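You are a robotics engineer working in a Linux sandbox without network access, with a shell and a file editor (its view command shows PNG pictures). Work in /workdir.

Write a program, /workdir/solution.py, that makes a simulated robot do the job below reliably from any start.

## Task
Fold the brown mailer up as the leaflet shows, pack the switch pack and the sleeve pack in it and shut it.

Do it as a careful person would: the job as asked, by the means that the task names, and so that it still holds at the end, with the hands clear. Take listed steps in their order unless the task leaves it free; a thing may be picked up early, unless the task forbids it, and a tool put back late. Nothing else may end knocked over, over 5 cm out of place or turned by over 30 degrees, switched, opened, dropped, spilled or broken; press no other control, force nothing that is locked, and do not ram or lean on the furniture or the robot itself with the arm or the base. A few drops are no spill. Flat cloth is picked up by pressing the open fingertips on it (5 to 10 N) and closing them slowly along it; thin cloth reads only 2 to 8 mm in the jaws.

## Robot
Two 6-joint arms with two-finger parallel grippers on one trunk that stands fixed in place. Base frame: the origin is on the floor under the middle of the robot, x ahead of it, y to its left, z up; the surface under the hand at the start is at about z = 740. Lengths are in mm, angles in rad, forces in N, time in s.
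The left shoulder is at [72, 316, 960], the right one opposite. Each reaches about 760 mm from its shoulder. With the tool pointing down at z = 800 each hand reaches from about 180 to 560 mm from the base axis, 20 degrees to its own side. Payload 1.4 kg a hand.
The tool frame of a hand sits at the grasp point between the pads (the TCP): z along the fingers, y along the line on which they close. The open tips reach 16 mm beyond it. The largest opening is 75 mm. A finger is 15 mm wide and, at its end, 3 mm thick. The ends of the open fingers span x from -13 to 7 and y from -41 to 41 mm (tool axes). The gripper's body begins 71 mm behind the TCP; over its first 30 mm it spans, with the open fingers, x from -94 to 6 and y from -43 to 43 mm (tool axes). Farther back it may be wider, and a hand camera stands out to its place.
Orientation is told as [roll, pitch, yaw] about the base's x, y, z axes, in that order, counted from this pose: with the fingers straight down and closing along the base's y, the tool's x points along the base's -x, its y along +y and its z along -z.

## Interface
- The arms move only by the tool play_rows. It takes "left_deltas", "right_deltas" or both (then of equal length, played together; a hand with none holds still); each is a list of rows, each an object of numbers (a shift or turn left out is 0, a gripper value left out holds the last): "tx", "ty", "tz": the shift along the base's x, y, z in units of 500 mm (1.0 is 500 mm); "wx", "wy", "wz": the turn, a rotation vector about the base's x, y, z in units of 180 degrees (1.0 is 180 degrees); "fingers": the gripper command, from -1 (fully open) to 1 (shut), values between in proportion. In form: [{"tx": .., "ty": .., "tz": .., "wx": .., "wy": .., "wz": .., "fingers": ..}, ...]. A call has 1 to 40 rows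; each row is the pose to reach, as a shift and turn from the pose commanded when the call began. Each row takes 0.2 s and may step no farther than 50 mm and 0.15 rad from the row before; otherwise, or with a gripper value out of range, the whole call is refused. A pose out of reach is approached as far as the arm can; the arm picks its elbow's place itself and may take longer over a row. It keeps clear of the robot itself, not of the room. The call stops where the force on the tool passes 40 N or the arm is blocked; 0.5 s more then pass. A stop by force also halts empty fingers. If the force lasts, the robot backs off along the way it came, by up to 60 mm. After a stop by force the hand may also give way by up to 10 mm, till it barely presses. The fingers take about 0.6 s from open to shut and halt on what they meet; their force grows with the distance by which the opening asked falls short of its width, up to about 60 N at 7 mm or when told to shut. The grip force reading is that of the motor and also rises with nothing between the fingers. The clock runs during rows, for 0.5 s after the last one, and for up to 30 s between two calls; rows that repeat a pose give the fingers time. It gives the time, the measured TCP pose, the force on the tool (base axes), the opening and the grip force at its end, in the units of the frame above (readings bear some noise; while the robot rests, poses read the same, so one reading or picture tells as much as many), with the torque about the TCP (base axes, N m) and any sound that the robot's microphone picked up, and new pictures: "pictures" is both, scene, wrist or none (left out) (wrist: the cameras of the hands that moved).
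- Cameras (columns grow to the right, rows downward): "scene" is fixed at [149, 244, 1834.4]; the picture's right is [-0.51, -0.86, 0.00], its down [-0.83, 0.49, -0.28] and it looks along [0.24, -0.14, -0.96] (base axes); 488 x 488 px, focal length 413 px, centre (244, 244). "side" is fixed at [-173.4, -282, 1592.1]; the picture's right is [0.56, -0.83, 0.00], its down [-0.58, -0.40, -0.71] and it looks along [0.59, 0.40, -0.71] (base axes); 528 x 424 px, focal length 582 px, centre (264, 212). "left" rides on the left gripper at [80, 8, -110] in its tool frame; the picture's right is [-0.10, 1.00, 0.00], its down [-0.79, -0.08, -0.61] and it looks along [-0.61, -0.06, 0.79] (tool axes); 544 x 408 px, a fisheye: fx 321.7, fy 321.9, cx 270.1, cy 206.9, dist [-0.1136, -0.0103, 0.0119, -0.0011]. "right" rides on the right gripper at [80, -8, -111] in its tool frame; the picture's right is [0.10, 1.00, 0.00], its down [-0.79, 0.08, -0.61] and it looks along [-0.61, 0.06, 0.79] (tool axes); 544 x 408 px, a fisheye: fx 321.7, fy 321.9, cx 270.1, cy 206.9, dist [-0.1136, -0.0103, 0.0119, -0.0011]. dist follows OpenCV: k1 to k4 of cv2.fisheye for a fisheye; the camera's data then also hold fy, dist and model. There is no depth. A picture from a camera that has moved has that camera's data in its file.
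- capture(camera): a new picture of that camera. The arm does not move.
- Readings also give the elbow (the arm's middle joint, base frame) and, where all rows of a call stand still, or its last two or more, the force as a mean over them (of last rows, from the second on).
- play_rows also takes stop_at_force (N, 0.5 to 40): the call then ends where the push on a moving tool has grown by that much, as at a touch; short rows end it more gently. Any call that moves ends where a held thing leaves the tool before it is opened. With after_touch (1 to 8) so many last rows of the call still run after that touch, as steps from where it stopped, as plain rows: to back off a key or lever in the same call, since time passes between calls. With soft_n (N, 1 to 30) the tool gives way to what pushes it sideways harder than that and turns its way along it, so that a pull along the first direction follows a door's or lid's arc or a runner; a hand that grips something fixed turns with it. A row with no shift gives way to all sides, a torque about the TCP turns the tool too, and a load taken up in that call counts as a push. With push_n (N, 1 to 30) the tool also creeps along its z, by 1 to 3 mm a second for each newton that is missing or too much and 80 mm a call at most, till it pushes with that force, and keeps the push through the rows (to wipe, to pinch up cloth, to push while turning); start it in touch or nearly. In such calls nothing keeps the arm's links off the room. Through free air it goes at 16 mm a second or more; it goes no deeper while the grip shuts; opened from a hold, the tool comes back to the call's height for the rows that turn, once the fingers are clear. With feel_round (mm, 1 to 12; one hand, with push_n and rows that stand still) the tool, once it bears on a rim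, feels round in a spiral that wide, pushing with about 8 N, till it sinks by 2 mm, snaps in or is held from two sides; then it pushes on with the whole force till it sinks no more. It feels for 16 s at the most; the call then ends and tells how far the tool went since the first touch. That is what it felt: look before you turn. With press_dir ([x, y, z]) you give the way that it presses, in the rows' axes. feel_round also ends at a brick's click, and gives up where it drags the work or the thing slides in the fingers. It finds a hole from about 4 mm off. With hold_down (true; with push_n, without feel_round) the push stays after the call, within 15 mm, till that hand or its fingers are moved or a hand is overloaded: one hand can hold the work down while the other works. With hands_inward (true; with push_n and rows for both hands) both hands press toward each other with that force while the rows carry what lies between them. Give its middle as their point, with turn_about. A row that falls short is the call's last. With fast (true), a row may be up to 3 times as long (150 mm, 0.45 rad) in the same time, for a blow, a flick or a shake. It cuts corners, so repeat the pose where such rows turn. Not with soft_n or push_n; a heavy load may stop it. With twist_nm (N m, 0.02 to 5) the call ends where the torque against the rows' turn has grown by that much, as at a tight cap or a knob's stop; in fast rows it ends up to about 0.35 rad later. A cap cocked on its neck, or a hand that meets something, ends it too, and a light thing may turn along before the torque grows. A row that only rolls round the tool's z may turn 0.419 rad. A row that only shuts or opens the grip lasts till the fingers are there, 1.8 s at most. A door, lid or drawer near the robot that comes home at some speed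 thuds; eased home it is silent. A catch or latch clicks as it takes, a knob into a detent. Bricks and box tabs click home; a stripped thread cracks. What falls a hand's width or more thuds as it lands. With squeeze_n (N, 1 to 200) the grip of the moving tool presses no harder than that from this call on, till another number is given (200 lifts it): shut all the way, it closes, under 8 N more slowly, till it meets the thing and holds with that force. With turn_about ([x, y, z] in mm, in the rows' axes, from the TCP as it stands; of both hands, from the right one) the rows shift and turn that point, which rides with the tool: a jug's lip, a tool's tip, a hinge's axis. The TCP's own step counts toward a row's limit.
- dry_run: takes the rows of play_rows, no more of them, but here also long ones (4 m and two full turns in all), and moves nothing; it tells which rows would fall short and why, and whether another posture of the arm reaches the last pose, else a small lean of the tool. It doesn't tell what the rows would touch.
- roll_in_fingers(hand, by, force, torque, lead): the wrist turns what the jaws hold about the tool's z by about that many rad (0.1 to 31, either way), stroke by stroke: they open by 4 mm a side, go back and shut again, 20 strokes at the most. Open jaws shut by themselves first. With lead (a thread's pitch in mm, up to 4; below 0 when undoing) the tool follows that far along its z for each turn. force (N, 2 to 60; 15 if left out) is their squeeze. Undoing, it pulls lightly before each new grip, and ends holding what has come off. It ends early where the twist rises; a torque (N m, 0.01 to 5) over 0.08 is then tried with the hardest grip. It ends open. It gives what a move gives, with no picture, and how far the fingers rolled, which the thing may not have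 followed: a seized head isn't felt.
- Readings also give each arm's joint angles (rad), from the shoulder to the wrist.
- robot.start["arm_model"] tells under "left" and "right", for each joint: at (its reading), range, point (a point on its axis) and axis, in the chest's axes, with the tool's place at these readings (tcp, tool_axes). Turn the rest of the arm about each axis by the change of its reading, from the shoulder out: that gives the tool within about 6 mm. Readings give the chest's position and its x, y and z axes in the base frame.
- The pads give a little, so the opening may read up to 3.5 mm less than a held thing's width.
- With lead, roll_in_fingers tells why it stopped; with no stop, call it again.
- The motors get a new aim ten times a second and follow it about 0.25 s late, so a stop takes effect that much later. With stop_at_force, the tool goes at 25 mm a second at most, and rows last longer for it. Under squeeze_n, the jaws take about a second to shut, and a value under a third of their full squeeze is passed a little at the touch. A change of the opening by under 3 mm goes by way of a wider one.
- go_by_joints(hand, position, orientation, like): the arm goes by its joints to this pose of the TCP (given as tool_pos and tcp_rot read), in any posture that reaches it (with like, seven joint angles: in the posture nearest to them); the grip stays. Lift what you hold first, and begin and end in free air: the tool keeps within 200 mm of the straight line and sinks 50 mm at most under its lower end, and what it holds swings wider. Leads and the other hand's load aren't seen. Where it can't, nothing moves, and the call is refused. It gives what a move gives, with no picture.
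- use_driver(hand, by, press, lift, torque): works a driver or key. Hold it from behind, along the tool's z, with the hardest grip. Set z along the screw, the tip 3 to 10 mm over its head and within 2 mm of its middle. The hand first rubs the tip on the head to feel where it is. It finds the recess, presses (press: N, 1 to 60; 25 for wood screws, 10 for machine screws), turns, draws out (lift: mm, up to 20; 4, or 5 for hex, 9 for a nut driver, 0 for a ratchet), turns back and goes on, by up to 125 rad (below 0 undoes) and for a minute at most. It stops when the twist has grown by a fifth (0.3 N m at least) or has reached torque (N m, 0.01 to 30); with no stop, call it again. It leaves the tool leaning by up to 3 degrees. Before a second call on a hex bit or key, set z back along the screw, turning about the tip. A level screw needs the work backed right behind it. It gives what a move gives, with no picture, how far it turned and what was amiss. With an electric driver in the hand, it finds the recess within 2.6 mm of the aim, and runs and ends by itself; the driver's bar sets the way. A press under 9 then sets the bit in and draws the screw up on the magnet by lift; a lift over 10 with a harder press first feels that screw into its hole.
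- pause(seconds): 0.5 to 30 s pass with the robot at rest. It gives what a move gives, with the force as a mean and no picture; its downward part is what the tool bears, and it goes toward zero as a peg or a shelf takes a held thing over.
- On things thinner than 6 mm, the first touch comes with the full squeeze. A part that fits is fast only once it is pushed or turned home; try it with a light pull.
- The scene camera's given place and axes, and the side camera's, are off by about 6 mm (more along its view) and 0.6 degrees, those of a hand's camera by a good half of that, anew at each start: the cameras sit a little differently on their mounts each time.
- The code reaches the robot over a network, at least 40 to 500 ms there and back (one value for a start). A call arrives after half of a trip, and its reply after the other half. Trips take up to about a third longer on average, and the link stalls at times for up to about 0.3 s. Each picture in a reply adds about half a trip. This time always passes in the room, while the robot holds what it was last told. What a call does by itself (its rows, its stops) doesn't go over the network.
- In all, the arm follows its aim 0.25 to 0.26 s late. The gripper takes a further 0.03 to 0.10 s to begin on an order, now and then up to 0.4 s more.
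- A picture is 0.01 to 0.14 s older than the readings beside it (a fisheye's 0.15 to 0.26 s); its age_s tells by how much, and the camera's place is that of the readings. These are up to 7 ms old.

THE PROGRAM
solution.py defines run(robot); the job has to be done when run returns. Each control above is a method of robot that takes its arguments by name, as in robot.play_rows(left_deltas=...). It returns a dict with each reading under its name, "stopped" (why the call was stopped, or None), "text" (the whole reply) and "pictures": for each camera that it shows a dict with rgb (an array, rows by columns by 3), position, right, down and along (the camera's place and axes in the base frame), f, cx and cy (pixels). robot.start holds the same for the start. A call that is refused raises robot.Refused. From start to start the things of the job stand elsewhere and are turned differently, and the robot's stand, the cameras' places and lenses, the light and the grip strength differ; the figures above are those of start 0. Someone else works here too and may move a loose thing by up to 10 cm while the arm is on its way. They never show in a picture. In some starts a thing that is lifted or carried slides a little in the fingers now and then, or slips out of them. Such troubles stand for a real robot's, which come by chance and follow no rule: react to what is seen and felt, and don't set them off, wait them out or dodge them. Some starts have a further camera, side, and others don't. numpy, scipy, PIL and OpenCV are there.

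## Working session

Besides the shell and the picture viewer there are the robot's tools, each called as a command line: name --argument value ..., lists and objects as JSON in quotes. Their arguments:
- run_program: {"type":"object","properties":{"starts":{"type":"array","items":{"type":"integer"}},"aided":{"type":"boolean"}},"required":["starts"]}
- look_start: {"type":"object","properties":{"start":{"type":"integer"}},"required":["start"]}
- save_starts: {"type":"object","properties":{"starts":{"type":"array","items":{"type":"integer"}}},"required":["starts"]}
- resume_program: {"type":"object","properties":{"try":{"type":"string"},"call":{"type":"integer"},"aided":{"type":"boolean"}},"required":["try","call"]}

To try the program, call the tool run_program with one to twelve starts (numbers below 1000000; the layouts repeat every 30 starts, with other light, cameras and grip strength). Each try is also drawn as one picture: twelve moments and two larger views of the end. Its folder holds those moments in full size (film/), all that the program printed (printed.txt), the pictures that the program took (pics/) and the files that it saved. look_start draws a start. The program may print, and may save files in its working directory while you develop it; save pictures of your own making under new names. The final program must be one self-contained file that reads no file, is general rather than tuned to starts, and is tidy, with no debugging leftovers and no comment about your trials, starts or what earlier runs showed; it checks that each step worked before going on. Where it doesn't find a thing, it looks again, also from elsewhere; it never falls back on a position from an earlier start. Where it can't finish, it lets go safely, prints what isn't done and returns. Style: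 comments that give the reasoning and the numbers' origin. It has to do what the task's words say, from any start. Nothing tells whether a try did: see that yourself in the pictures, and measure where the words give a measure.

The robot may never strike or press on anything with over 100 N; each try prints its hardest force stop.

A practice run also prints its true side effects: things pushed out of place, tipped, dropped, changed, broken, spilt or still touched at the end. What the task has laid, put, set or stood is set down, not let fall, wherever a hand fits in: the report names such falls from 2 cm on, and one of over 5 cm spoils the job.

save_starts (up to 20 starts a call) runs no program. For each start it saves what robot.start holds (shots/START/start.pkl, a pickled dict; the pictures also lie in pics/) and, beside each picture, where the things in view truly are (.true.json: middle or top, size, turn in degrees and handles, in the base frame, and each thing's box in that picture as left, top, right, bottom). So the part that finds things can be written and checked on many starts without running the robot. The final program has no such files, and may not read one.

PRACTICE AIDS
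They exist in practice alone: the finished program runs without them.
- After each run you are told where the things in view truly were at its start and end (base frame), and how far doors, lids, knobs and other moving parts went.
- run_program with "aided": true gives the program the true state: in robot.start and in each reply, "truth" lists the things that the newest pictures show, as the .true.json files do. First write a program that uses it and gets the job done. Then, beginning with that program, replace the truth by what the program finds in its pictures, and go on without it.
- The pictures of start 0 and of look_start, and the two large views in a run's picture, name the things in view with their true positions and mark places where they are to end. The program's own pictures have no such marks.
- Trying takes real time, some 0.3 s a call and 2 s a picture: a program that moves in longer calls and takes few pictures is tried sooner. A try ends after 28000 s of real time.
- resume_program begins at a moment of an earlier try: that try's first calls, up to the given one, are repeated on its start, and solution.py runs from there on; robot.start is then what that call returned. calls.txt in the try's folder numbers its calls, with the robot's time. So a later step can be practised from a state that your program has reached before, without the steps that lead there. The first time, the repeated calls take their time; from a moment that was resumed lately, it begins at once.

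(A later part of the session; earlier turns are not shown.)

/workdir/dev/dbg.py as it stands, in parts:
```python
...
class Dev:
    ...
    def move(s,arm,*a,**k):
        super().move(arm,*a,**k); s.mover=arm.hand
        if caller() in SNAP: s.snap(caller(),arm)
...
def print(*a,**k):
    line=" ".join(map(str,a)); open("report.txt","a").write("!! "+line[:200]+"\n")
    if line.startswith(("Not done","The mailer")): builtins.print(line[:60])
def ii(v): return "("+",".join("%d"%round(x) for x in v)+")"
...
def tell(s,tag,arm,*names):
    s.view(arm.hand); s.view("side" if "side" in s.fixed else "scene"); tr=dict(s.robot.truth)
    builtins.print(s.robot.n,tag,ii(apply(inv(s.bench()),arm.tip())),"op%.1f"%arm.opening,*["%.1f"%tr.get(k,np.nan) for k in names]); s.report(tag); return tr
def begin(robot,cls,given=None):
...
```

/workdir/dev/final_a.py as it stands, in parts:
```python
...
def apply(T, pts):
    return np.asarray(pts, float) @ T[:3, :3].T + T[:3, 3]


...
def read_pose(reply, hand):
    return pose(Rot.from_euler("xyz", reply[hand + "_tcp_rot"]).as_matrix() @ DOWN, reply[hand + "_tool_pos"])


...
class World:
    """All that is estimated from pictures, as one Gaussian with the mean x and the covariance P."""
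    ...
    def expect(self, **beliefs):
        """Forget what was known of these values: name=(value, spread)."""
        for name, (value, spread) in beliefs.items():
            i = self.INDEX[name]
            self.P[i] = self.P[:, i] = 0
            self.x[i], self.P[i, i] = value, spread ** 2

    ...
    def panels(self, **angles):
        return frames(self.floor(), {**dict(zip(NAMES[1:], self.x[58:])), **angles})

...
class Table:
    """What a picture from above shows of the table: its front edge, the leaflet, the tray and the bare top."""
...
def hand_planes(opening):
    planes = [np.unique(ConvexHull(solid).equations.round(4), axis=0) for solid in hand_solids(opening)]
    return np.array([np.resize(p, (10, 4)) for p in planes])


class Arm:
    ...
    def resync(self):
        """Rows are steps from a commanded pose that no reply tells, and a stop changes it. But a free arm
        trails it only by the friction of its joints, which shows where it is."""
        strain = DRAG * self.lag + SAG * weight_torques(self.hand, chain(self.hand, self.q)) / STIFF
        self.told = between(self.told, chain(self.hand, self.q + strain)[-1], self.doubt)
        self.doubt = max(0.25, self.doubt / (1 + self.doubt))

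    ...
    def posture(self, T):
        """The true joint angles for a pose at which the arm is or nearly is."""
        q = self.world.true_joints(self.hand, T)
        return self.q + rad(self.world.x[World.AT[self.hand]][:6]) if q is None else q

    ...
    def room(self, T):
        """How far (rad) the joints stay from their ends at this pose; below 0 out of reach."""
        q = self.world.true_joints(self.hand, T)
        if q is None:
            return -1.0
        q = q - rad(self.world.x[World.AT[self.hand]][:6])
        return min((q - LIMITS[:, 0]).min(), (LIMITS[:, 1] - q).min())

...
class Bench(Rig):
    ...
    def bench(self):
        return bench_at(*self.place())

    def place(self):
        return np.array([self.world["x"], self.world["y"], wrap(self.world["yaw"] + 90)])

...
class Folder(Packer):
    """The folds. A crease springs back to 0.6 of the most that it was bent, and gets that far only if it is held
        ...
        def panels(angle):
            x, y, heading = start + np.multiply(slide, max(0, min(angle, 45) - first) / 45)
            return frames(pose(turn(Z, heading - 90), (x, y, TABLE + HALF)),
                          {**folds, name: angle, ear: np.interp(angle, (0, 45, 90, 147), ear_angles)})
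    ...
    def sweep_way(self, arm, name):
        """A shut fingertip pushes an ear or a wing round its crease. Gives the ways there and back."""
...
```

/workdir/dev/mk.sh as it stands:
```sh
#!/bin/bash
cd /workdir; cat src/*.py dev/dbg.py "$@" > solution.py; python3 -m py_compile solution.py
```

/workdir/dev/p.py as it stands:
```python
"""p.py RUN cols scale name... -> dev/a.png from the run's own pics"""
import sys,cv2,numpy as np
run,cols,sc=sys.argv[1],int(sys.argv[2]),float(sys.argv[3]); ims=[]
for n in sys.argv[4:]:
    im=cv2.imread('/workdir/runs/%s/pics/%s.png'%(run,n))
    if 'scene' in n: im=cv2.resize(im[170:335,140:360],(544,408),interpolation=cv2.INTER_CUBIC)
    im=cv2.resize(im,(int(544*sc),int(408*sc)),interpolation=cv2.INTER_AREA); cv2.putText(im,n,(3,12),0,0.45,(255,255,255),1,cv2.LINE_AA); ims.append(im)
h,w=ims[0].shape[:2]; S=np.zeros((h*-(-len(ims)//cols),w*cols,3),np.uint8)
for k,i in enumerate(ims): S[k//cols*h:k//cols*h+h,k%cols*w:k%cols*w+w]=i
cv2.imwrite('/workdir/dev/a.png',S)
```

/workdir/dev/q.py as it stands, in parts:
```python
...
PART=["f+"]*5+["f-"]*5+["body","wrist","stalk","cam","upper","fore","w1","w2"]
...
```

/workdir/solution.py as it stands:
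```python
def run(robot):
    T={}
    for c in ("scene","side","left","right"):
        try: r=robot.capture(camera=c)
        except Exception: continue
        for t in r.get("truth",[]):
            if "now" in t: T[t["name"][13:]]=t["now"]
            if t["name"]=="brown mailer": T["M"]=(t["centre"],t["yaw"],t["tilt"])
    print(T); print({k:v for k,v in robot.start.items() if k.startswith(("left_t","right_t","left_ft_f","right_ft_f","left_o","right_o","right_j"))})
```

```bash
cd /workdir; cat src/b_model.py; cat dev/q.py; cat dev/mock.py | head -80
```

```text
# ---- The mailer, measured on the flat blank: u runs along its length to the right, v towards the lid,
# both from the middle of the floor. A crease's angle is 0 when flat and 90 when shut.

HALF = 1.5      # half the card's thickness


def _mirror(points):
    return [(-u, v) for u, v in reversed(points)]


def _flip(points):
    return [(u, -v) for u, v in reversed(points)]


def _panels():
    """Each panel's parent, a point of the crease to it, that crease's axis, and the panel's outline.
    fear and bear are the front and back ears; a side wall is made of outer, top and inner."""
    ear = [(90, 59.7), (138, 59.7), (142.3, 64), (142.3, 100), (117.5, 114), (90, 115.8)]
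    wing = [(82, 121), (93, 123), (105, 130), (117, 142.3), (134, 166), (134, 202), (82, 221)]
    inner = [(220.5, 20), (223, 21), (223, 39), (220.5, 40), (220.5, 51), (161.1, 53.5)]
    tuck = [(77.5, 227), (77.5, 262), (74.8, 272), (67.5, 279.3), (57.5, 282)]
    front = [(4, -107.4), (9, -111), (11, -117.4), (90, -117.4), (90, -56.5)]

    def box(u0, u1, v0, v1):
        return [(u0, v0), (u1, v0), (u1, v1), (u0, v1)]
    out = {"floor": (None, (0, 0), X, box(-93.2, 93.2, -56.5, 56.5)),
           "front": ("floor", (0, -56.5), -X, front + _mirror(front)),
           "back": ("floor", (0, 56.5), X, box(-90, 90, 56.5, 117.4)),
           "lid": ("back", (0, 117.4), X, box(-82, 82, 117.4, 227)),
           "tuck": ("lid", (0, 227), X, tuck + _mirror(tuck))}
    for s, tag in ((1, "R"), (-1, "L")):
        for name, parent, u, outline in (
                ("fear", "front", 90, _flip(ear)), ("bear", "back", 90, ear), ("wing", "lid", 82, wing),
                ("outer", "floor", 93.2, box(93.2, 154.2, -58, 58)),
                ("top", "outer" + tag, 154.2, box(154.2, 161.1, -53.5, 53.5)),
                ("inner", "top" + tag, 161.1, _flip(inner) + inner)):
            out[name + tag] = (parent, (s * u, 0), -s * Y, outline if s > 0 else _mirror(outline))
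    return out


PANELS = _panels()
NAMES = list(PANELS)
OUTLINES = {name: np.concatenate([np.linspace((*a, 0), (*b, 0), 5)[1:] for a, b in zip(p[3], np.roll(p[3], -1, 0))])
            for name, p in PANELS.items()}
# The four slots in the floor that take the side walls' tabs.
SLOTS = [[(s * 87 + a, t * 30 + b) for a, b in ((-2.2, -12), (-2.2, 12), (2.2, 12), (2.2, -12))]
         for s in (1, -1) for t in (1, -1)]
# What a side flap's three creases spring back to, from a fold that was barely begun to a latched one.
SHAPES = {"side" + tag: ([part + tag for part in ("outer", "top", "inner")],
                         [(0, 8, 0), (12, 14, 0), (25, 25, 0), (40, 30, 0), (48, 50, 10), (50, 50, 40), (51, 42, 66),
                          (51, 56, 66), (90, 81, 99)]) for tag in "LR"}
# The lid after a try to shut it: sprung open, or with the tuck flap ever farther down behind the front wall.
SHAPES["closure"] = ["lid", "tuck"], [(54, 48), (54, 58), (54, 68), (63, 108), (70, 104), (78, 99), (85, 94), (91, 88)]


def _labels():
    """A map of the flat blank in half millimetres: the index of the panel there, or 255."""
    im = np.full((1200, 1200), 255, np.uint8)
    for i, outline in [(i, p[3]) for i, p in enumerate(PANELS.values())] + [(255, s) for s in SLOTS]:
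        cv2.fillPoly(im, [np.round((np.array(outline) + 300) * 2).astype(np.int32)], i)
    return im


LABELS = _labels()


def panel_at(uv):
    k = np.clip(np.nan_to_num(uv + 300) * 2 + 0.5, 0, 1199).astype(int)
    return LABELS[k[..., 1], k[..., 0]]


def _rim():
    """Points 5 mm apart on all cut edges and creases: their panel, the panel beyond, their place and direction."""
    rows = []
    for i, outline in [(i, p[3]) for i, p in enumerate(PANELS.values())] + [(0, s) for s in SLOTS]:
        pts = np.array(outline, float)
        for a, b in zip(pts, np.roll(pts, -1, 0)):
            n, t = int(round(np.linalg.norm(b - a) / 5)), unit(b - a)
            for k in range(n):
                p = a + (b - a) * (k + 0.5) / n
                other = panel_at(p + 1.0 * np.array([t[1], -t[0]]))
                if other == 255 or other > i and PANELS[NAMES[other]][0] == NAMES[i]:
                    rows.append((i, other, *p, 0, *t, 0))
    rows = np.array(rows)
    return rows[:, 0].astype(int), rows[:, 1].astype(int), rows[:, 2:5], rows[:, 5:8]


RIM_PANEL, RIM_NEXT, RIM_AT, RIM_ALONG = _rim()


def _skin():
    """Points all over each panel, closer together than a finger is wide."""
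    grid = np.stack(np.meshgrid(np.arange(-224, 224, 7.0), np.arange(-118, 284, 7.0), [0.0]), -1).reshape(-1, 3)
    return {name: np.r_[grid[panel_at(grid[:, :2]) == i], RIM_AT[RIM_PANEL == i]] for i, name in enumerate(NAMES)}


SKIN = _skin()


def frames(M, angles):
    """For each panel, the pose that takes it from the flat blank to where it is, with the floor at M."""
    out = {}
    for name, (parent, at, axis, _) in PANELS.items():
        if parent is None:
            out[name] = M
        else:
            R, p = from_rotvec(axis * rad(angles.get(name, 0.0))), np.array([*at, 0.0])
            out[name] = out[parent] @ pose(R, p - R @ p)
    return out
"""offline queries: from q import *"""
import glob,os; os.environ["OPENBLAS_NUM_THREADS"]="1"
for _f in sorted(glob.glob('/workdir/src/*.py')): exec(open(_f).read())
from scipy.spatial import ConvexHull
np.set_printoptions(precision=2,suppress=True,linewidth=200)
B=pose(None,(415,0,TABLE))
def setB(x,y=0,yaw=0): B[:]=pose(turn(Z,yaw),(x,y,TABLE))
def P(x,y,h,yaw=0,lean=0,spin=0,at=TIP): return B@grip_pose(np.array([x,y,h],float),yaw,lean,spin,np.array(at,float))
_g=np.stack(np.meshgrid(np.arange(-224,224,2.),np.arange(-118,284,2.)),-1).reshape(-1,2); _l=panel_at(_g)
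def card(**ang):
    for k in list(ang):
        if k+"L" in NAMES: ang.setdefault(k+"L",ang[k]); ang.setdefault(k+"R",ang[k])
    return frames(B@pose(turn(Z,-90),(0,0,HALF)),ang)
def sdist(solids,pts):
    return np.array([(pts@(e:=ConvexHull(s).equations)[:,:3].T+e[:,3]).max(1).min() for s in solids])
PART=["f+"]*5+["f-"]*5+["body","wrist","stalk","cam","upper","fore","w1","w2"]
def solids(hand,T,op):
    q=joints_for(hand,T); return list(apply(T,hand_solids(op)))+([] if q is None else arm_solids(chain(hand,q)))
def rm(hand,T):
    q=joints_for(hand,T)
    return -9 if q is None else round(float(min((q-LIMITS[:,0]).min(),(LIMITS[:,1]-q).min())),2)
def _pts(S): return np.concatenate([(s[:,None,None]*t[:,None]+s[None,:,None]*(1-t[:,None])).reshape(-1,3) for s in S for t in [np.linspace(0,.5,6)]])
def clr(hand,T,op=0,lim=15,**ang):
    S=solids(hand,T,op); F=card(**ang); out=["room %s"%rm(hand,T)]
    for i,n in enumerate(NAMES):
        d=sdist(S,apply(F[n],np.c_[_g[_l==i],np.zeros((_l==i).sum())]))-HALF
        if d.min()<lim: out.append("%s:%s%d=%.0f"%(n,PART[d.argmin()],d.argmin()%5,d.min()))
    z=np.array([s[:,2].min()-TABLE for s in S]); z[[0,5]]=99
    if z.min()<lim: out.append("table:%s=%.0f"%(PART[z.argmin()],z.min()))
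    p=_pts(S[:14]+S[16:]); d=np.maximum(p[:,0]-160,np.maximum(830-p[:,2],p[:,2]-900)).min()
    if d<40: out.append("slab=%.0f"%d)
    return " ".join(out)
def hh(TL,opL,TR,opR):
    a,b=solids("left",TL,opL),solids("right",TR,opR); d,e=sdist(a,_pts(b)),sdist(b,_pts(a))
    return "%s/%s %.0f"%(PART[d.argmin()],PART[e.argmin()],min(d.min(),e.min()))
def draw(hands,out='/workdir/dev/a.png',sc=1.0,**ang):
    ims=[]; F=card(**ang)
    for A,o in (([[0,-1,0],[-1,0,0]],(250,200)),([[0,-1,0],[0,0,-1]],(250,330)),([[1,0,0],[0,0,-1]],(220,330))):
        im=np.full((int(360*sc),int(500*sc),3),255,np.uint8); pr=lambda p:((apply(inv(B),p)@np.array(A).T+o)*sc).astype(np.int32)
        for n in NAMES: cv2.polylines(im,[pr(apply(F[n],[(*p,0) for p in PANELS[n][3]]))],True,(30,90,160),1,cv2.LINE_AA)
        for h,T,op in hands:
            for s in solids(h,T,op): cv2.polylines(im,[cv2.convexHull(pr(s))],True,(200,60,0) if h=="left" else (0,140,0),1,cv2.LINE_AA)
        ims.append(im)
    cv2.imwrite(out,np.hstack(ims))
# fast clearance: card points against the hand's solids in the tool frame
_g5=np.stack(np.meshgrid(np.arange(-224,224,6.),np.arange(-118,284,6.)),-1).reshape(-1,2); _l5=panel_at(_g5)
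PT={n:np.r_[np.c_[_g5[_l5==i],np.zeros((_l5==i).sum())],RIM_AT[RIM_PANEL==i]] for i,n in enumerate(NAMES)}
import functools
@functools.lru_cache(None)
def _planes(op):
    out=[]
    for s in hand_solids(op):
        e=np.unique(ConvexHull(s).equations.round(4),axis=0); out.append(np.r_[e,np.repeat(e[:1],10-len(e),0)])
    return np.array(out)
_ARM=[(2,(-40,280),(-40,40),(20,100)),(3,(-32,105),(-33,33),(-32,94)),(4,(-32,70),(-32,32),(-32,40))]
def fast(hand,T,op,F,skip=()):
    """room(rad), card clearance, table clearance, slab clearance"""
    q=joints_for(hand,T)
    if q is None: return -9,-99,-99,-99,""
    room=min((q-LIMITS[:,0]).min(),(LIMITS[:,1]-q).min()); E=_planes(op); Ti=inv(T); best=(99,""); links=chain(hand,q)
    for n in NAMES:
        W=apply(F[n],PT[n]); p=apply(Ti,W)
        k=(abs(p[:,1])<80)&(p[:,2]<40)&(abs(p[:,0])<135)
        if k.any():
            d=(np.einsum("spj,nj->spn",E[:,:,:3],p[k])+E[:,:,3:]).max(1).min(1)-HALF
            if n in skip: d[[0,1,5,6]]=99
            best=min(best,(d.min(),n+":"+PART[d.argmin()]+str(d.argmin()%5)))
        if W[:,2].max()>TABLE+70:
            for j,*b in _ARM:
                b=np.array(b); p=apply(inv(links[j]),W); best=min(best,(np.maximum(b[:,0]-p,p-b[:,1]).max(1).min(),n+":arm%d"%j))
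    S=np.array(list(apply(T,hand_solids(op)))+arm_solids(links)[2:])
    z=S[:,:,2].min(1)-TABLE; z[[0,5]]=99
    p=_pts(S[10:]); sl=np.maximum(p[:,0]-160,np.maximum(830-p[:,2],p[:,2]-900)).min()
    return room,best[0],z.min(),sl,best[1]
def tw(wall,a,e,phi,flip=1,u=100,r=26,out=0,off=0,side="L",**ang):
    g=1 if wall=="back" else -1; ear=("bear" if g>0 else "fear")+side; sg=1 if side=="L" else -1
    F=card(**{**ang,wall:a,ear:e})
    z=np.array([sg*np.cos(rad(phi)),-g*np.sin(rad(phi)),0]); O=np.c_[np.cross(Z,z),Z,z]
    if O[1,0]*g*flip>0: O=O*[-1,-1,1]
    return pose(None,F[wall][:3,:3]@(-out*z+off*Z))@F[ear]@pose(O,np.array([-sg*u,g*(56.5+r),0])-O@TIP),F,(ear,wall)
_W=World()
def mkarm(hand):
    a=Arm.__new__(Arm); a.hand=hand; a.world=_W; return a
def other(hand,T,op): return np.unique((crust(solids(hand,T,op))/8).round(),axis=0)*8
def best(hand,samples,op,grid,oth=None,n=3,at=TIP):
    """samples: (world point, frames, skip)"""
    out=[]; A=mkarm(hand)
    for g in grid:
        w=(99,"")
        for k,(p,F,skip) in enumerate(samples):
            T=pose(None,p)@pose(B[:3,:3])@grip_pose(np.zeros(3),*g,at=np.array(at,float))
            if rm(hand,T)<0.15: w=(-99,"room"); break
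            r=fast(hand,T,op,F,skip); w=min(w,(r[1],r[4]+"@%d"%k),(r[2],"table"),(r[3]-10,"slab"),(r[0]*100-10,"room"))
            if oth is not None: w=min(w,(A.clearance(T,[op],oth)-15,"arm@%d"%k))
            if w[0]<-10: break
        out.append((round(w[0]),g,w[1]))
    return sorted(out,reverse=True)[:n]
import itertools
def grid(*a): return list(itertools.product(*a))
def grip_pose(point,yaw=0.,lean=0.,spin=0.,at=TIP): return hand_at(point,aim(yaw,lean,spin),at)
"""mock.py k1 k2 .. [v]: kinematic dry run of the whole program on saved layouts"""
from st import *
import sys,time,traceback
class Rb:
    class Refused(Exception): pass
def tele(a,T):
    q=a.world.true_joints(a.hand,T); a.q=a.world.reading_for(a.hand,q,np.zeros(6)); a.told=chain(a.hand,a.q)[-1]
class Mock(Folder):
    rows=0; verbose=False
    def play(s,plans,**o):
        n=max(map(len,plans.values())); s.rows+=n+4; who=[f.name for f in traceback.extract_stack()[-5:-1] if f.name not in("move","attempt","work")]
        for k in range(n):
            for a,p in plans.items():
                T,F,op=p[min(k,len(p)-1)]; a.order(T,F); tele(a,T)
                if op is not None: a.opening=op if op>0 else {"ear":2,"front wall":2,"back ear":2,"tuck flap":2,"side wall":8.5,"side flap's edge":8.5,"switch pack":54,"sleeve pack":45}.get(a.task,0)
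                if a.load is not None:
                    c=(T@a.load[0])[:3,3]
                    if c[2]>TABLE+165: s.bad["high",]=max(s.bad.get(("high",),0),c[2]-TABLE)
                    if c[0]<s.table.edge+30: s.bad["edge",]=min(s.bad.get(("edge",),99),c[0]-s.table.edge)
                    if s.verbose and "carry_in" in who and k%2: print("        ",apply(inv(s.bench()),c).round(),round(c[0]-s.table.edge))
            if k%3 and k<n-1: continue
            for a in plans:
                ld,a.load=a.load,None
                for what,v in (("room",a.room(a.goal)*100),("thing",a.clearance(a.goal,{round(a.opening)},np.concatenate([[(0,0,0)],*[p for n_,p in s.things.items() if n_!=a.task]]),0)-2),("arm",a.clearance(a.goal,{round(a.opening)},crust(s.other(a).solids()),0)+3)):
                    key=(a.tag,what,"/".join(who[-2:]))
                    if v<0: s.bad[key]=min(s.bad.get(key,0),round(v))
                a.load=ld
    def settle(s,*a,**k): pass
    def wait(s,t): s.rows+=5*t
    def track(s): return False
    def view(s,n): return n
    def see(s,moved=1,doubt=(),cameras=(),**b):
        s.world.expect(**{n:((40 if 'ear' in n else 22) if v[1]==15 else v[0],1) for n,v in b.items()})
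        c=s.crowding(s.card())(s.bench())
        if c>8: s.bad["crowd",]=round(c)
    def seat(s,a): s.heard=""; s._n=0; Folder.seat(s,a)
    def release(s,*a):
        if any(x.task=="top" for x in a): s.heard="click"
        Folder.release(s,*a)
    def bring(s,wish,poses,*a,**k):
        if s.verbose:
            D=bench_at(*wish)@inv(s.bench()); th=np.concatenate(list(s.things.values()))
            print("      at wish:",*["%d%s r%.2f c%d"%(i,x.tag,x.room(D@T),x.clearance(D@T,{30},th,0)) for i,(x,T,_) in enumerate(poses) if x.room(D@T)<.08 or x.clearance(D@T,{30},th,0)<8])
        Folder.bring(s,wish,poses,*a,**k)
    def drag(s,g): s.drags+=1; Folder.drag(s,g)
    def survey(s):
        v=View('scene',s.robot.start['pictures']['scene'])
        for a in s.arms.values(): v.hide(v.T,a.solids(),3)
        m=s.tr['brown mailer']; s.world.expect(x=(m['centre'][0],1),y=(m['centre'][1],1),yaw=(m['yaw'],1)); s.note_table(v); s.stand_back(s.left,s.right); s.packs={}
        s.left.bound=max(s.left.bound,s.tr['sleeve pack']['centre'][1]+130)
        for n in PACKS: s.note_pack(n,pose(turn(Z,s.tr[n]['yaw']),s.tr[n]['centre']))
    def note_things(s): pass
    def find_packed(s,*a): return True
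    def seat_camera(s,a,v): return True
    def attempt(s,what,step,*args):
        s.bad={}; s.drags=0; t0=time.process_time()
        try: step(*args)
        except Trouble as e: print("  !!",what,e,s.place().round(),[f.name for f in traceback.extract_tb(e.__traceback__)][2:]); raise
        if s.bad or s.verbose or s.drags>7: print("  ",what,s.place().round(),"t%d cpu%.0f d%d"%(s.rows/5,time.process_time()-t0,s.drags),*[" ".join(k)+"=%d"%v for k,v in s.bad.items()],s.packs[args[0]][:2,3].round() if 'aside' in what else "")
def mock(k,verbose=False):
    global find_pack
    r=Rb(); r.start,tr=start(k); s=Mock(r); s.tr=tr; s.verbose=verbose; s.world.fit=lambda *a,**k:1.0
    Folder.pick.__globals__['find_pack']=lambda v,n,*a:s.packs[n]
    print("start",k); t0=time.time()
    try:
        for st in s.steps(): s.attempt(*st)
    except Trouble: pass
    print("   edge %d near %d  t%d cpu %d"%(s.table.edge,s.table.near/s.table.back[0],s.rows/5,time.time()-t0)); return s
if __name__=="__main__":
    for k in sys.argv[1:]:
        if k!="v": mock(int(k),"v" in sys.argv)
```

```bash
cd /workdir; cat dev/st.py | head -40; grep -n "def hand_solids" -A22 src/a_kin.py; python3 dev/p.py 096_start119 2 1 $(ls runs/096_start119/pics | grep png | tail -4 | sed 's/.png//')
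```

```text
from q import *
import pickle,json
def start(k):
    d=pickle.load(open('/workdir/shots/%d/start.pkl'%k,'rb')); tr={}
    for f in glob.glob('/workdir/shots/%d/pics/*.true.json'%k):
        j=json.load(open(f)); tr.update({t['name']:t for t in (j if isinstance(j,list) else j['things'])})
    return d,tr
156:def hand_solids(opening):
157-    """The hand as convex solids in the tool frame, sized from its description and its pictures:
158-    five for each finger, then the gripper's body, the wrist, the camera's stalk and the camera."""
159-    def slab(z, x0, x1, y0, y1):
160-        return [(x, y, z) for x in (x0, x1) for y in (y0, y1)]
161-    # Cuts through a finger: z, how far it flares towards -x, and its thickness.
162-    cuts = ((16, -5, 2.5), (-15, -26, 5.5), (-38, -45, 14), (-55, -70, 21), (-66, -94, 21), (-75, -94, 21))
163-    out = []
164-    for s in (1, -1):
165-        rings = [slab(z, x, 6, s * opening / 2, s * (opening / 2 + t)) for z, x, t in cuts]
166-        out += [a + b for a, b in zip(rings, rings[1:])]
167-    out += [slab(-68, -94, 6, -43, 43) + slab(-101, -94, 6, -43, 43),
168-            slab(-101, -74, -14, -30, 30) + slab(-200, -74, -14, -30, 30),
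169-            slab(-112, -14, 80, -12, 12) + slab(-126, -14, 80, -12, 12),
170-            slab(-100, 74, 108, -21, 21) + slab(-138, 74, 108, -21, 21)]
171-    return np.array(out, float)
```

View /workdir/dev/a.png

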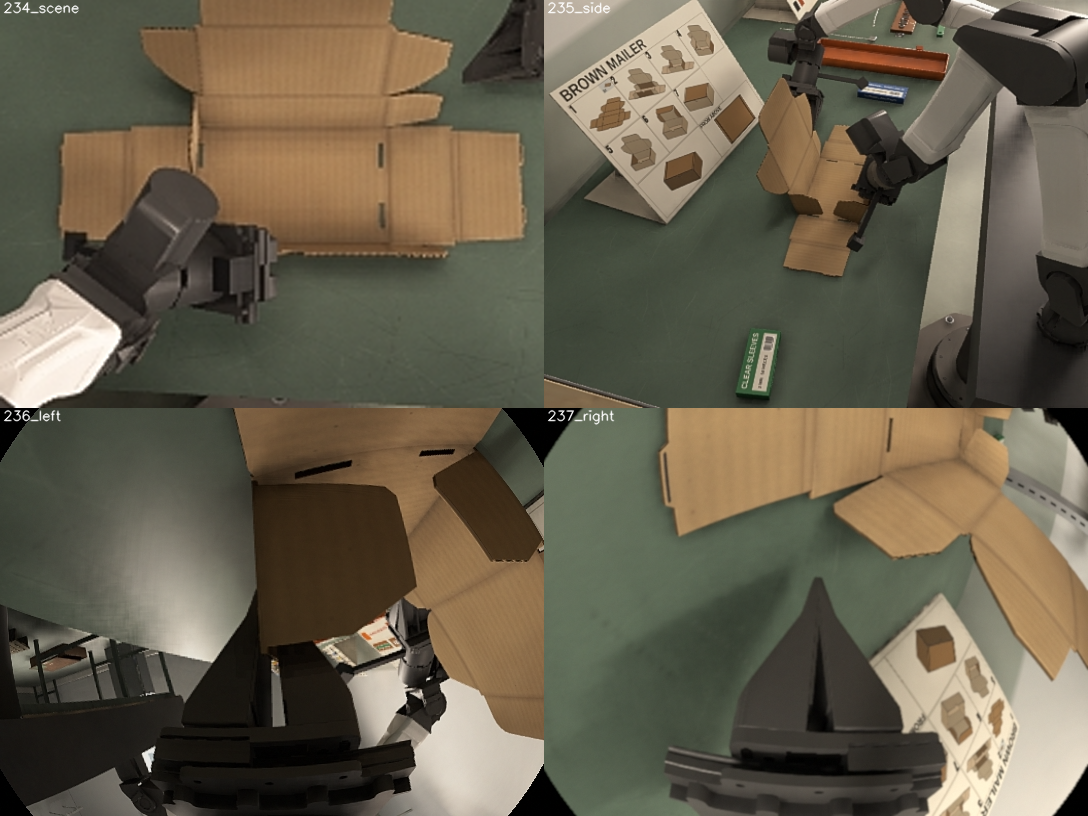

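```bash
cd /workdir/dev; cat > ck.py <<'E'
from q import *
import pickle
def load(run,k):
    d=pickle.load(open('/workdir/runs/%s/ck_s%d.pkl'%(run,k),'rb'))
    s=Folder.__new__(Folder); s.things={}; s.__dict__.update(d["st"]); s.world=World(); s.world.__dict__.update(d["world"]); s.arms={}
    for h in HANDS:
        a=Arm.__new__(Arm); a.__dict__.update(d["arms"][h]); a.world=s.world; s.arms[h]=a
    s.table=Table.__new__(Table); s.table.__dict__.update(s.tab); s.left,s.right=s.arms.values(); return s
def gap(T,op,pts):
    E=hand_planes(op); p=apply(inv(T),pts); d=(E[...,:3]@p.T+E[...,3:]).max(1).min(1); return "%s%d=%.0f"%(PART[d.argmin()],d.argmin()%5,d.min())
E
python3 - <<'E'
from ck import *
s=load('094_start119',9); w=s.world; arm=s.right
print(s.place(),{n:round(w[n]) for n in NAMES[1:]})
there,back=s.sweep_way(arm,'bearR'); F=w.panels()
for st in there+back:
    T=st['to']; print(apply(inv(s.bench())@T,TIP).round(),gap(T,0,apply(F['wingR'],SKIN['wingR'])),gap(T,0,apply(F['lid'],SKIN['lid'])),"room %.2f"%arm.room(T),arm.posture(T))
E
```

```text
[429.04   7.57   2.74] {'front': 76, 'back': 73, 'lid': -1, 'tuck': 0, 'fearR': 17, 'bearR': -12, 'wingR': 0, 'outerR': 0, 'topR': 0, 'innerR': 0, 'fearL': 86, 'bearL': 84, 'wingL': -15, 'outerL': 0, 'topL': 0, 'innerL': 0}
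[ 105. -165.   14.] body0=49 body0=85 room 0.16 [0.01 1.46 0.57 1.07 0.7  0.08]
[  96. -121.   16.] body0=18 body0=53 room 0.42 [0.09 1.33 0.84 0.84 0.71 0.21]
[  76. -124.   22.] body0=21 f+0=55 room 0.65 [0.09 1.21 1.06 0.74 0.71 0.21]
[  67. -126.   25.] body0=23 f+0=55 room 0.67 [0.09 1.16 1.14 0.71 0.71 0.2 ]
[  58. -126.   28.] body0=23 f+0=54 room 0.67 [0.09 1.12 1.22 0.67 0.71 0.2 ]
[  50. -123.   30.] body0=25 f+0=50 room 0.72 [0.1  0.95 1.55 0.32 0.76 0.32]
[  42. -118.   32.] body0=24 f+0=45 room 0.83 [ 0.13  0.8   1.83 -0.03  0.87  0.44]
[  36. -112.   34.] f+3=31 f+0=39 room 0.99 [ 0.19  0.7   2.03 -0.27  1.03  0.53]
[  31. -103.   36.] f+4=39 f+0=39 room 0.88 [ 0.28  0.63  2.16 -0.43  1.24  0.59]
[ 29. -94.  36.] f+0=43 f+0=41 room 0.83 [ 0.38  0.59  2.22 -0.48  1.46  0.63]
[ 29. -85.  36.] f+0=44 f+0=40 room 0.83 [ 0.45  0.59  2.21 -0.47  1.61  0.66]
[ 32. -76.  36.] f+0=44 f+0=38 room 0.86 [ 0.47  0.6   2.18 -0.46  1.63  0.67]
[ 36. -68.  34.] f+4=39 f+0=35 room 0.90 [ 0.49  0.62  2.15 -0.44  1.64  0.68]
[ 42. -61.  32.] f+4=34 f+0=30 room 0.94 [ 0.5   0.65  2.11 -0.43  1.64  0.69]
[ 42. -61.  32.] f+4=34 f+0=30 room 0.94 [ 0.5   0.65  2.11 -0.43  1.64  0.69]
[ 32. -76.  36.] f+0=44 f+0=39 room 0.86 [ 0.47  0.6   2.18 -0.46  1.63  0.67]
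[ 29. -92.  36.] f+0=44 f+0=40 room 0.82 [ 0.41  0.59  2.22 -0.48  1.53  0.64]
[  33. -107.   35.] f+4=35 f+0=38 room 0.93 [ 0.24  0.66  2.12 -0.37  1.14  0.57]
[  37. -129.   34.] f+3=38 f+0=53 room 0.95 [ 0.14  0.71  2.02 -0.23  0.99  0.48]
```

```bash
cd /workdir; cat > dev/x_ear.py <<'E'

def run(robot):
    s,_=begin(robot,Folder,"/workdir/runs/094_start119/ck_s9.pkl"); w=s.world; arm=s.right
    for a in s.arms.values():
        a.told=read_pose(robot.start,a.hand); a.lag=np.zeros(6); a.doubt=1; a.resync(); a.goal=a.now(); a.force=np.zeros(3)
    w.expect(x=(429,2),y=(5,2),yaw=(-87,1),bearR=(-11,2)); 
    there,back=s.sweep_way(arm,"bearR")
    builtins.print(ii(apply(inv(s.bench()),arm.tip())),ii(apply(inv(s.bench())@there[0]["to"],TIP)))
    for part in (there[:2],there[2:3],there[3:4],there[4:5],there[5:6],there[6:8],there[8:]):
        s.move(arm,*part,speed=70); tr=tell(s,"sw",arm,"bearR","back","wingR","outerR","front"); builtins.print("   ",tr.get("M"))
E
bash dev/mk.sh dev/x_ear.py
```

```text
(no output)
```

resume_program --try "runs/092_start119" --call 192 --aided true

```text
start 119: the program ran to its end; ended at 511 s after 21 calls; force stops 0; side effects: sm box front is still touched; sm box right back ear is still touched; picture: runs/097_start119/film.png
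truly, at the start (base frame, mm): brown mailer middle [354.0, 57.0, 741.0], turned -83.0 degrees; switch pack middle [413.0, -296.0, 749.0], turned -151.0 degrees; brown mailer inside top [358.0, 58.0, 743.0], turned -83.0 degrees; sleeve pack middle [442.0, 360.0, 748.0], turned -74.0 degrees; brown mailer left outer wall middle [339.0, 180.0, 741.0], turned to -0.0 degrees (shut 90.0, open 0.0); brown mailer right front ear middle [284.0, -68.0, 741.0], turned to -0.0 degrees (shut 90.0, open 0.0); brown mailer left wall top middle [334.0, 214.0, 741.0], turned to 0.0 degrees (shut 90.0, open 0.0); brown mailer right outer wall middle [370.0, -66.0, 741.0], turned to -0.0 degrees (shut 90.0, open 0.0); brown mailer right wall top middle [374.0, -99.0, 741.0], turned to 0.0 degrees (shut 90.0, open 0.0); brown mailer left back ear middle [425.0, 182.0, 741.0], turned to 0.0 degrees (shut 90.0, open 0.0); brown mailer right inner wall middle [379.0, -132.0, 741.0], turned to 0.0 degrees (shut 90.0, open 0.0); brown mailer left inner wall middle [330.0, 247.0, 741.0], turned to 0.0 degrees (shut 90.0, open 0.0); brown mailer left front ear middle [255.0, 160.0, 741.0], turned to -0.0 degrees (shut 90.0, open 0.0); brown mailer back wall middle [441.0, 68.0, 741.0], turned to -0.0 degrees (shut 90.0, open 0.0); brown mailer front wall middle [268.0, 46.0, 741.0], turned to 0.0 degrees (shut 90.0, open 0.0); brown mailer right back ear middle [454.0, -46.0, 741.0], turned to 0.0 degrees (shut 90.0, open 0.0)
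truly, at the end (base frame, mm): brown mailer middle [434.0, 6.0, 742.0], turned -86.0 degrees; switch pack middle [414.0, -377.0, 749.0], turned 179.0 degrees; brown mailer inside top [438.0, 6.0, 743.0], turned -86.0 degrees; sleeve pack middle [444.0, 412.0, 748.0], turned -80.0 degrees; brown mailer right back ear middle [489.0, -63.0, 775.0], turned to 133.1 degrees (shut 90.0, open 0.0); brown mailer left front ear middle [387.0, 91.0, 776.0], turned to 94.1 degrees (shut 90.0, open 0.0); brown mailer front wall middle [370.0, 1.0, 771.0], turned to 75.1 degrees (shut 90.0, open 0.0); brown mailer right outer wall middle [443.0, -118.0, 742.0], turned to 0.8 degrees (shut 90.0, open 0.0); brown mailer back wall middle [501.0, 11.0, 770.0], turned to 69.2 degrees (shut 90.0, open 0.0); brown mailer right lid wing middle [539.0, -91.0, 851.0], turned to 0.8 degrees (shut 90.0, open 0.0); brown mailer right front ear middle [377.0, -114.0, 769.0], turned to -4.6 degrees (shut 90.0, open 0.0); brown mailer left outer wall middle [425.0, 129.0, 742.0], turned to 0.8 degrees (shut 90.0, open 0.0); brown mailer left back ear middle [470.0, 100.0, 778.0], turned to 85.9 degrees (shut 90.0, open 0.0); brown mailer lid middle [531.0, 13.0, 850.0], turned to -0.3 degrees (shut 90.0, open 0.0); brown mailer right inner wall middle [448.0, -185.0, 743.0], turned to 1.0 degrees (shut 90.0, open 0.0); brown mailer left wall top middle [422.0, 163.0, 742.0], turned to -0.1 degrees (shut 90.0, open 0.0)
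truly, parts that move: brown mailer left outer wall turns from 90 (shut) to 0 (open) degrees: -0 at the start, -0 to 2 on the way, 0.8 at the end; brown mailer right front ear turns from 90 (shut) to 0 (open) degrees: -0 at the start, -4.6 to -0 on the way, -4.6 at the end; brown mailer left wall top turns from 90 (shut) to 0 (open) degrees: 0 at the start, -0.1 to 0 on the way, -0.1 at the end; brown mailer right outer wall turns from 90 (shut) to 0 (open) degrees: -0 at the start, -0 to 0.8 on the way, 0.8 at the end; brown mailer right wall top turns from 90 (shut) to 0 (open) degrees: 0 at the start, -0.8 to 0 on the way, -0.8 at the end; brown mailer left back ear turns from 90 (shut) to 0 (open) degrees: 0 at the start, 0 to 85.9 on the way, 85.9 at the end; brown mailer right inner wall turns from 90 (shut) to 0 (open) degrees: 0 at the start, 0 to 1 on the way, 1 at the end; brown mailer left inner wall turns from 90 (shut) to 0 (open) degrees: 0 at the start, 0 to 0.1 on the way, 0.1 at the end
(101,-164,12) (103,-166,14)
197 sw (99,-139,17) op0.1 -21.0 75.3 0.8 0.1 78.3
    (433.0, 4.0, 745.0, -86.0, 3)
200 sw (79,-136,14) op0.1 -10.9 77.6 0.8 0.5 81.2
    (432.0, 4.0, 747.0, -86.0, 6)
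203 sw (69,-137,17) op0.1 -0.4 77.6 0.8 0.7 82.0
    (432.0, 4.0, 748.0, -86.0, 7)
206 sw (67,-137,22) op0.1 1.1 77.6 0.8 0.7 84.4
    (432.0, 4.0, 751.0, -86.0, 9)
209 sw (64,-138,28) op0.1 1.8 77.6 0.8 0.8 87.2
    (431.0, 4.0, 753.0, -86.0, 12)
212 sw (35,-121,25) op0.1 49.2 73.8 0.8 0.8 81.0
    (434.0, 6.0, 747.0, -86.0, 6)
215 sw (46,-66,33) op0.1 133.1 69.2 0.8 0.8 75.1
    (434.0, 6.0, 742.0, -86.0, 0)
```

```bash
cd /workdir; python3 dev/v.py 097_start119 3 0.9 m 197:right 200:right 209:right 197:side 200:side 209:side; cat runs/097_start119/joints.txt | cut -c1-260
```

```text
195 r  5 | mv   2.81 -12.38  23.20 -20.11   0.40   7.56 | strain   2.29   1.01  -2.05   2.54   0.59   0.24 | lag   1.00  -1.00   1.00  -1.00   1.00   1.00 | short   2.14   1.79  -2.54   3.15   0.30  -0.25 | F   0.00   0.00   0.00 | felt  -2.50  -4.70   2.80 | 
198 r  2 | mv   0.47  -5.46  11.43  -5.63   0.62  -0.61 | strain   0.80  -0.49  -1.23   2.83  -0.88  -0.59 | lag  -0.67  -1.00   1.00  -1.00   0.79  -1.00 | short   1.17   0.17  -1.81   2.68  -0.90  -0.14 | F  -0.74  -0.19   0.23 | felt   8.00  -2.90  -3.60 | 
201 r  1 | mv  -0.08  -2.43   4.41  -1.68  -0.02  -0.16 | strain   0.70  -0.68  -0.81   2.49  -1.09  -0.53 | lag  -1.00  -1.00   1.00  -1.00   0.64  -1.00 | short   1.10  -0.03  -1.37   2.33  -0.93  -0.12 | F  -0.77   0.01   0.23 | felt   6.10  -1.10  -2.80 | 
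204 r  1 | mv   0.01  -2.67   4.25  -3.25  -0.06   0.24 | strain   1.13  -0.47  -0.64   3.46  -1.15   0.08 | lag  -0.38  -1.00   1.00  -1.00   0.72  -0.05 | short   1.22   0.19  -1.20   3.36  -0.92   0.05 | F  -0.74   0.21   0.22 | felt   1.30  -2.30  -0.50 | 
207 r  2 | mv   0.40 -10.48  19.73 -22.46   3.62   7.66 | strain   1.98  -0.43  -0.01   3.85  -1.77   0.48 | lag   1.00  -1.00   1.00  -1.00   1.00   1.00 | short   1.59   0.23  -0.54   3.73  -1.52  -0.05 | F  -0.67   0.40   0.19 | felt   7.50  -3.70  -2.30 | 
210 r  4 | mv   6.19 -13.29  28.26 -31.71  16.81  11.73 | strain   1.21  -1.08  -0.78   1.33  -3.03   0.74 | lag   1.00  -1.00   1.00  -1.00   1.00   1.00 | short   0.72  -0.42  -1.27   1.55  -2.71   0.16 | F  -0.39   0.69   0.11 | felt   1.60  -1.20  -1.70 | 
213 r 10 | mv  17.33  -2.86   3.37  -9.28  33.02   8.59 | strain   0.76   0.30  -1.19   1.23   0.20   1.08 | lag   1.00   1.00  -1.00   1.00   1.00   1.00 | short   0.51  -0.36  -0.40   1.53  -0.32   0.56 | F   0.64   0.43  -0.20 | felt  -3.40  -2.10   1.00 | 
```

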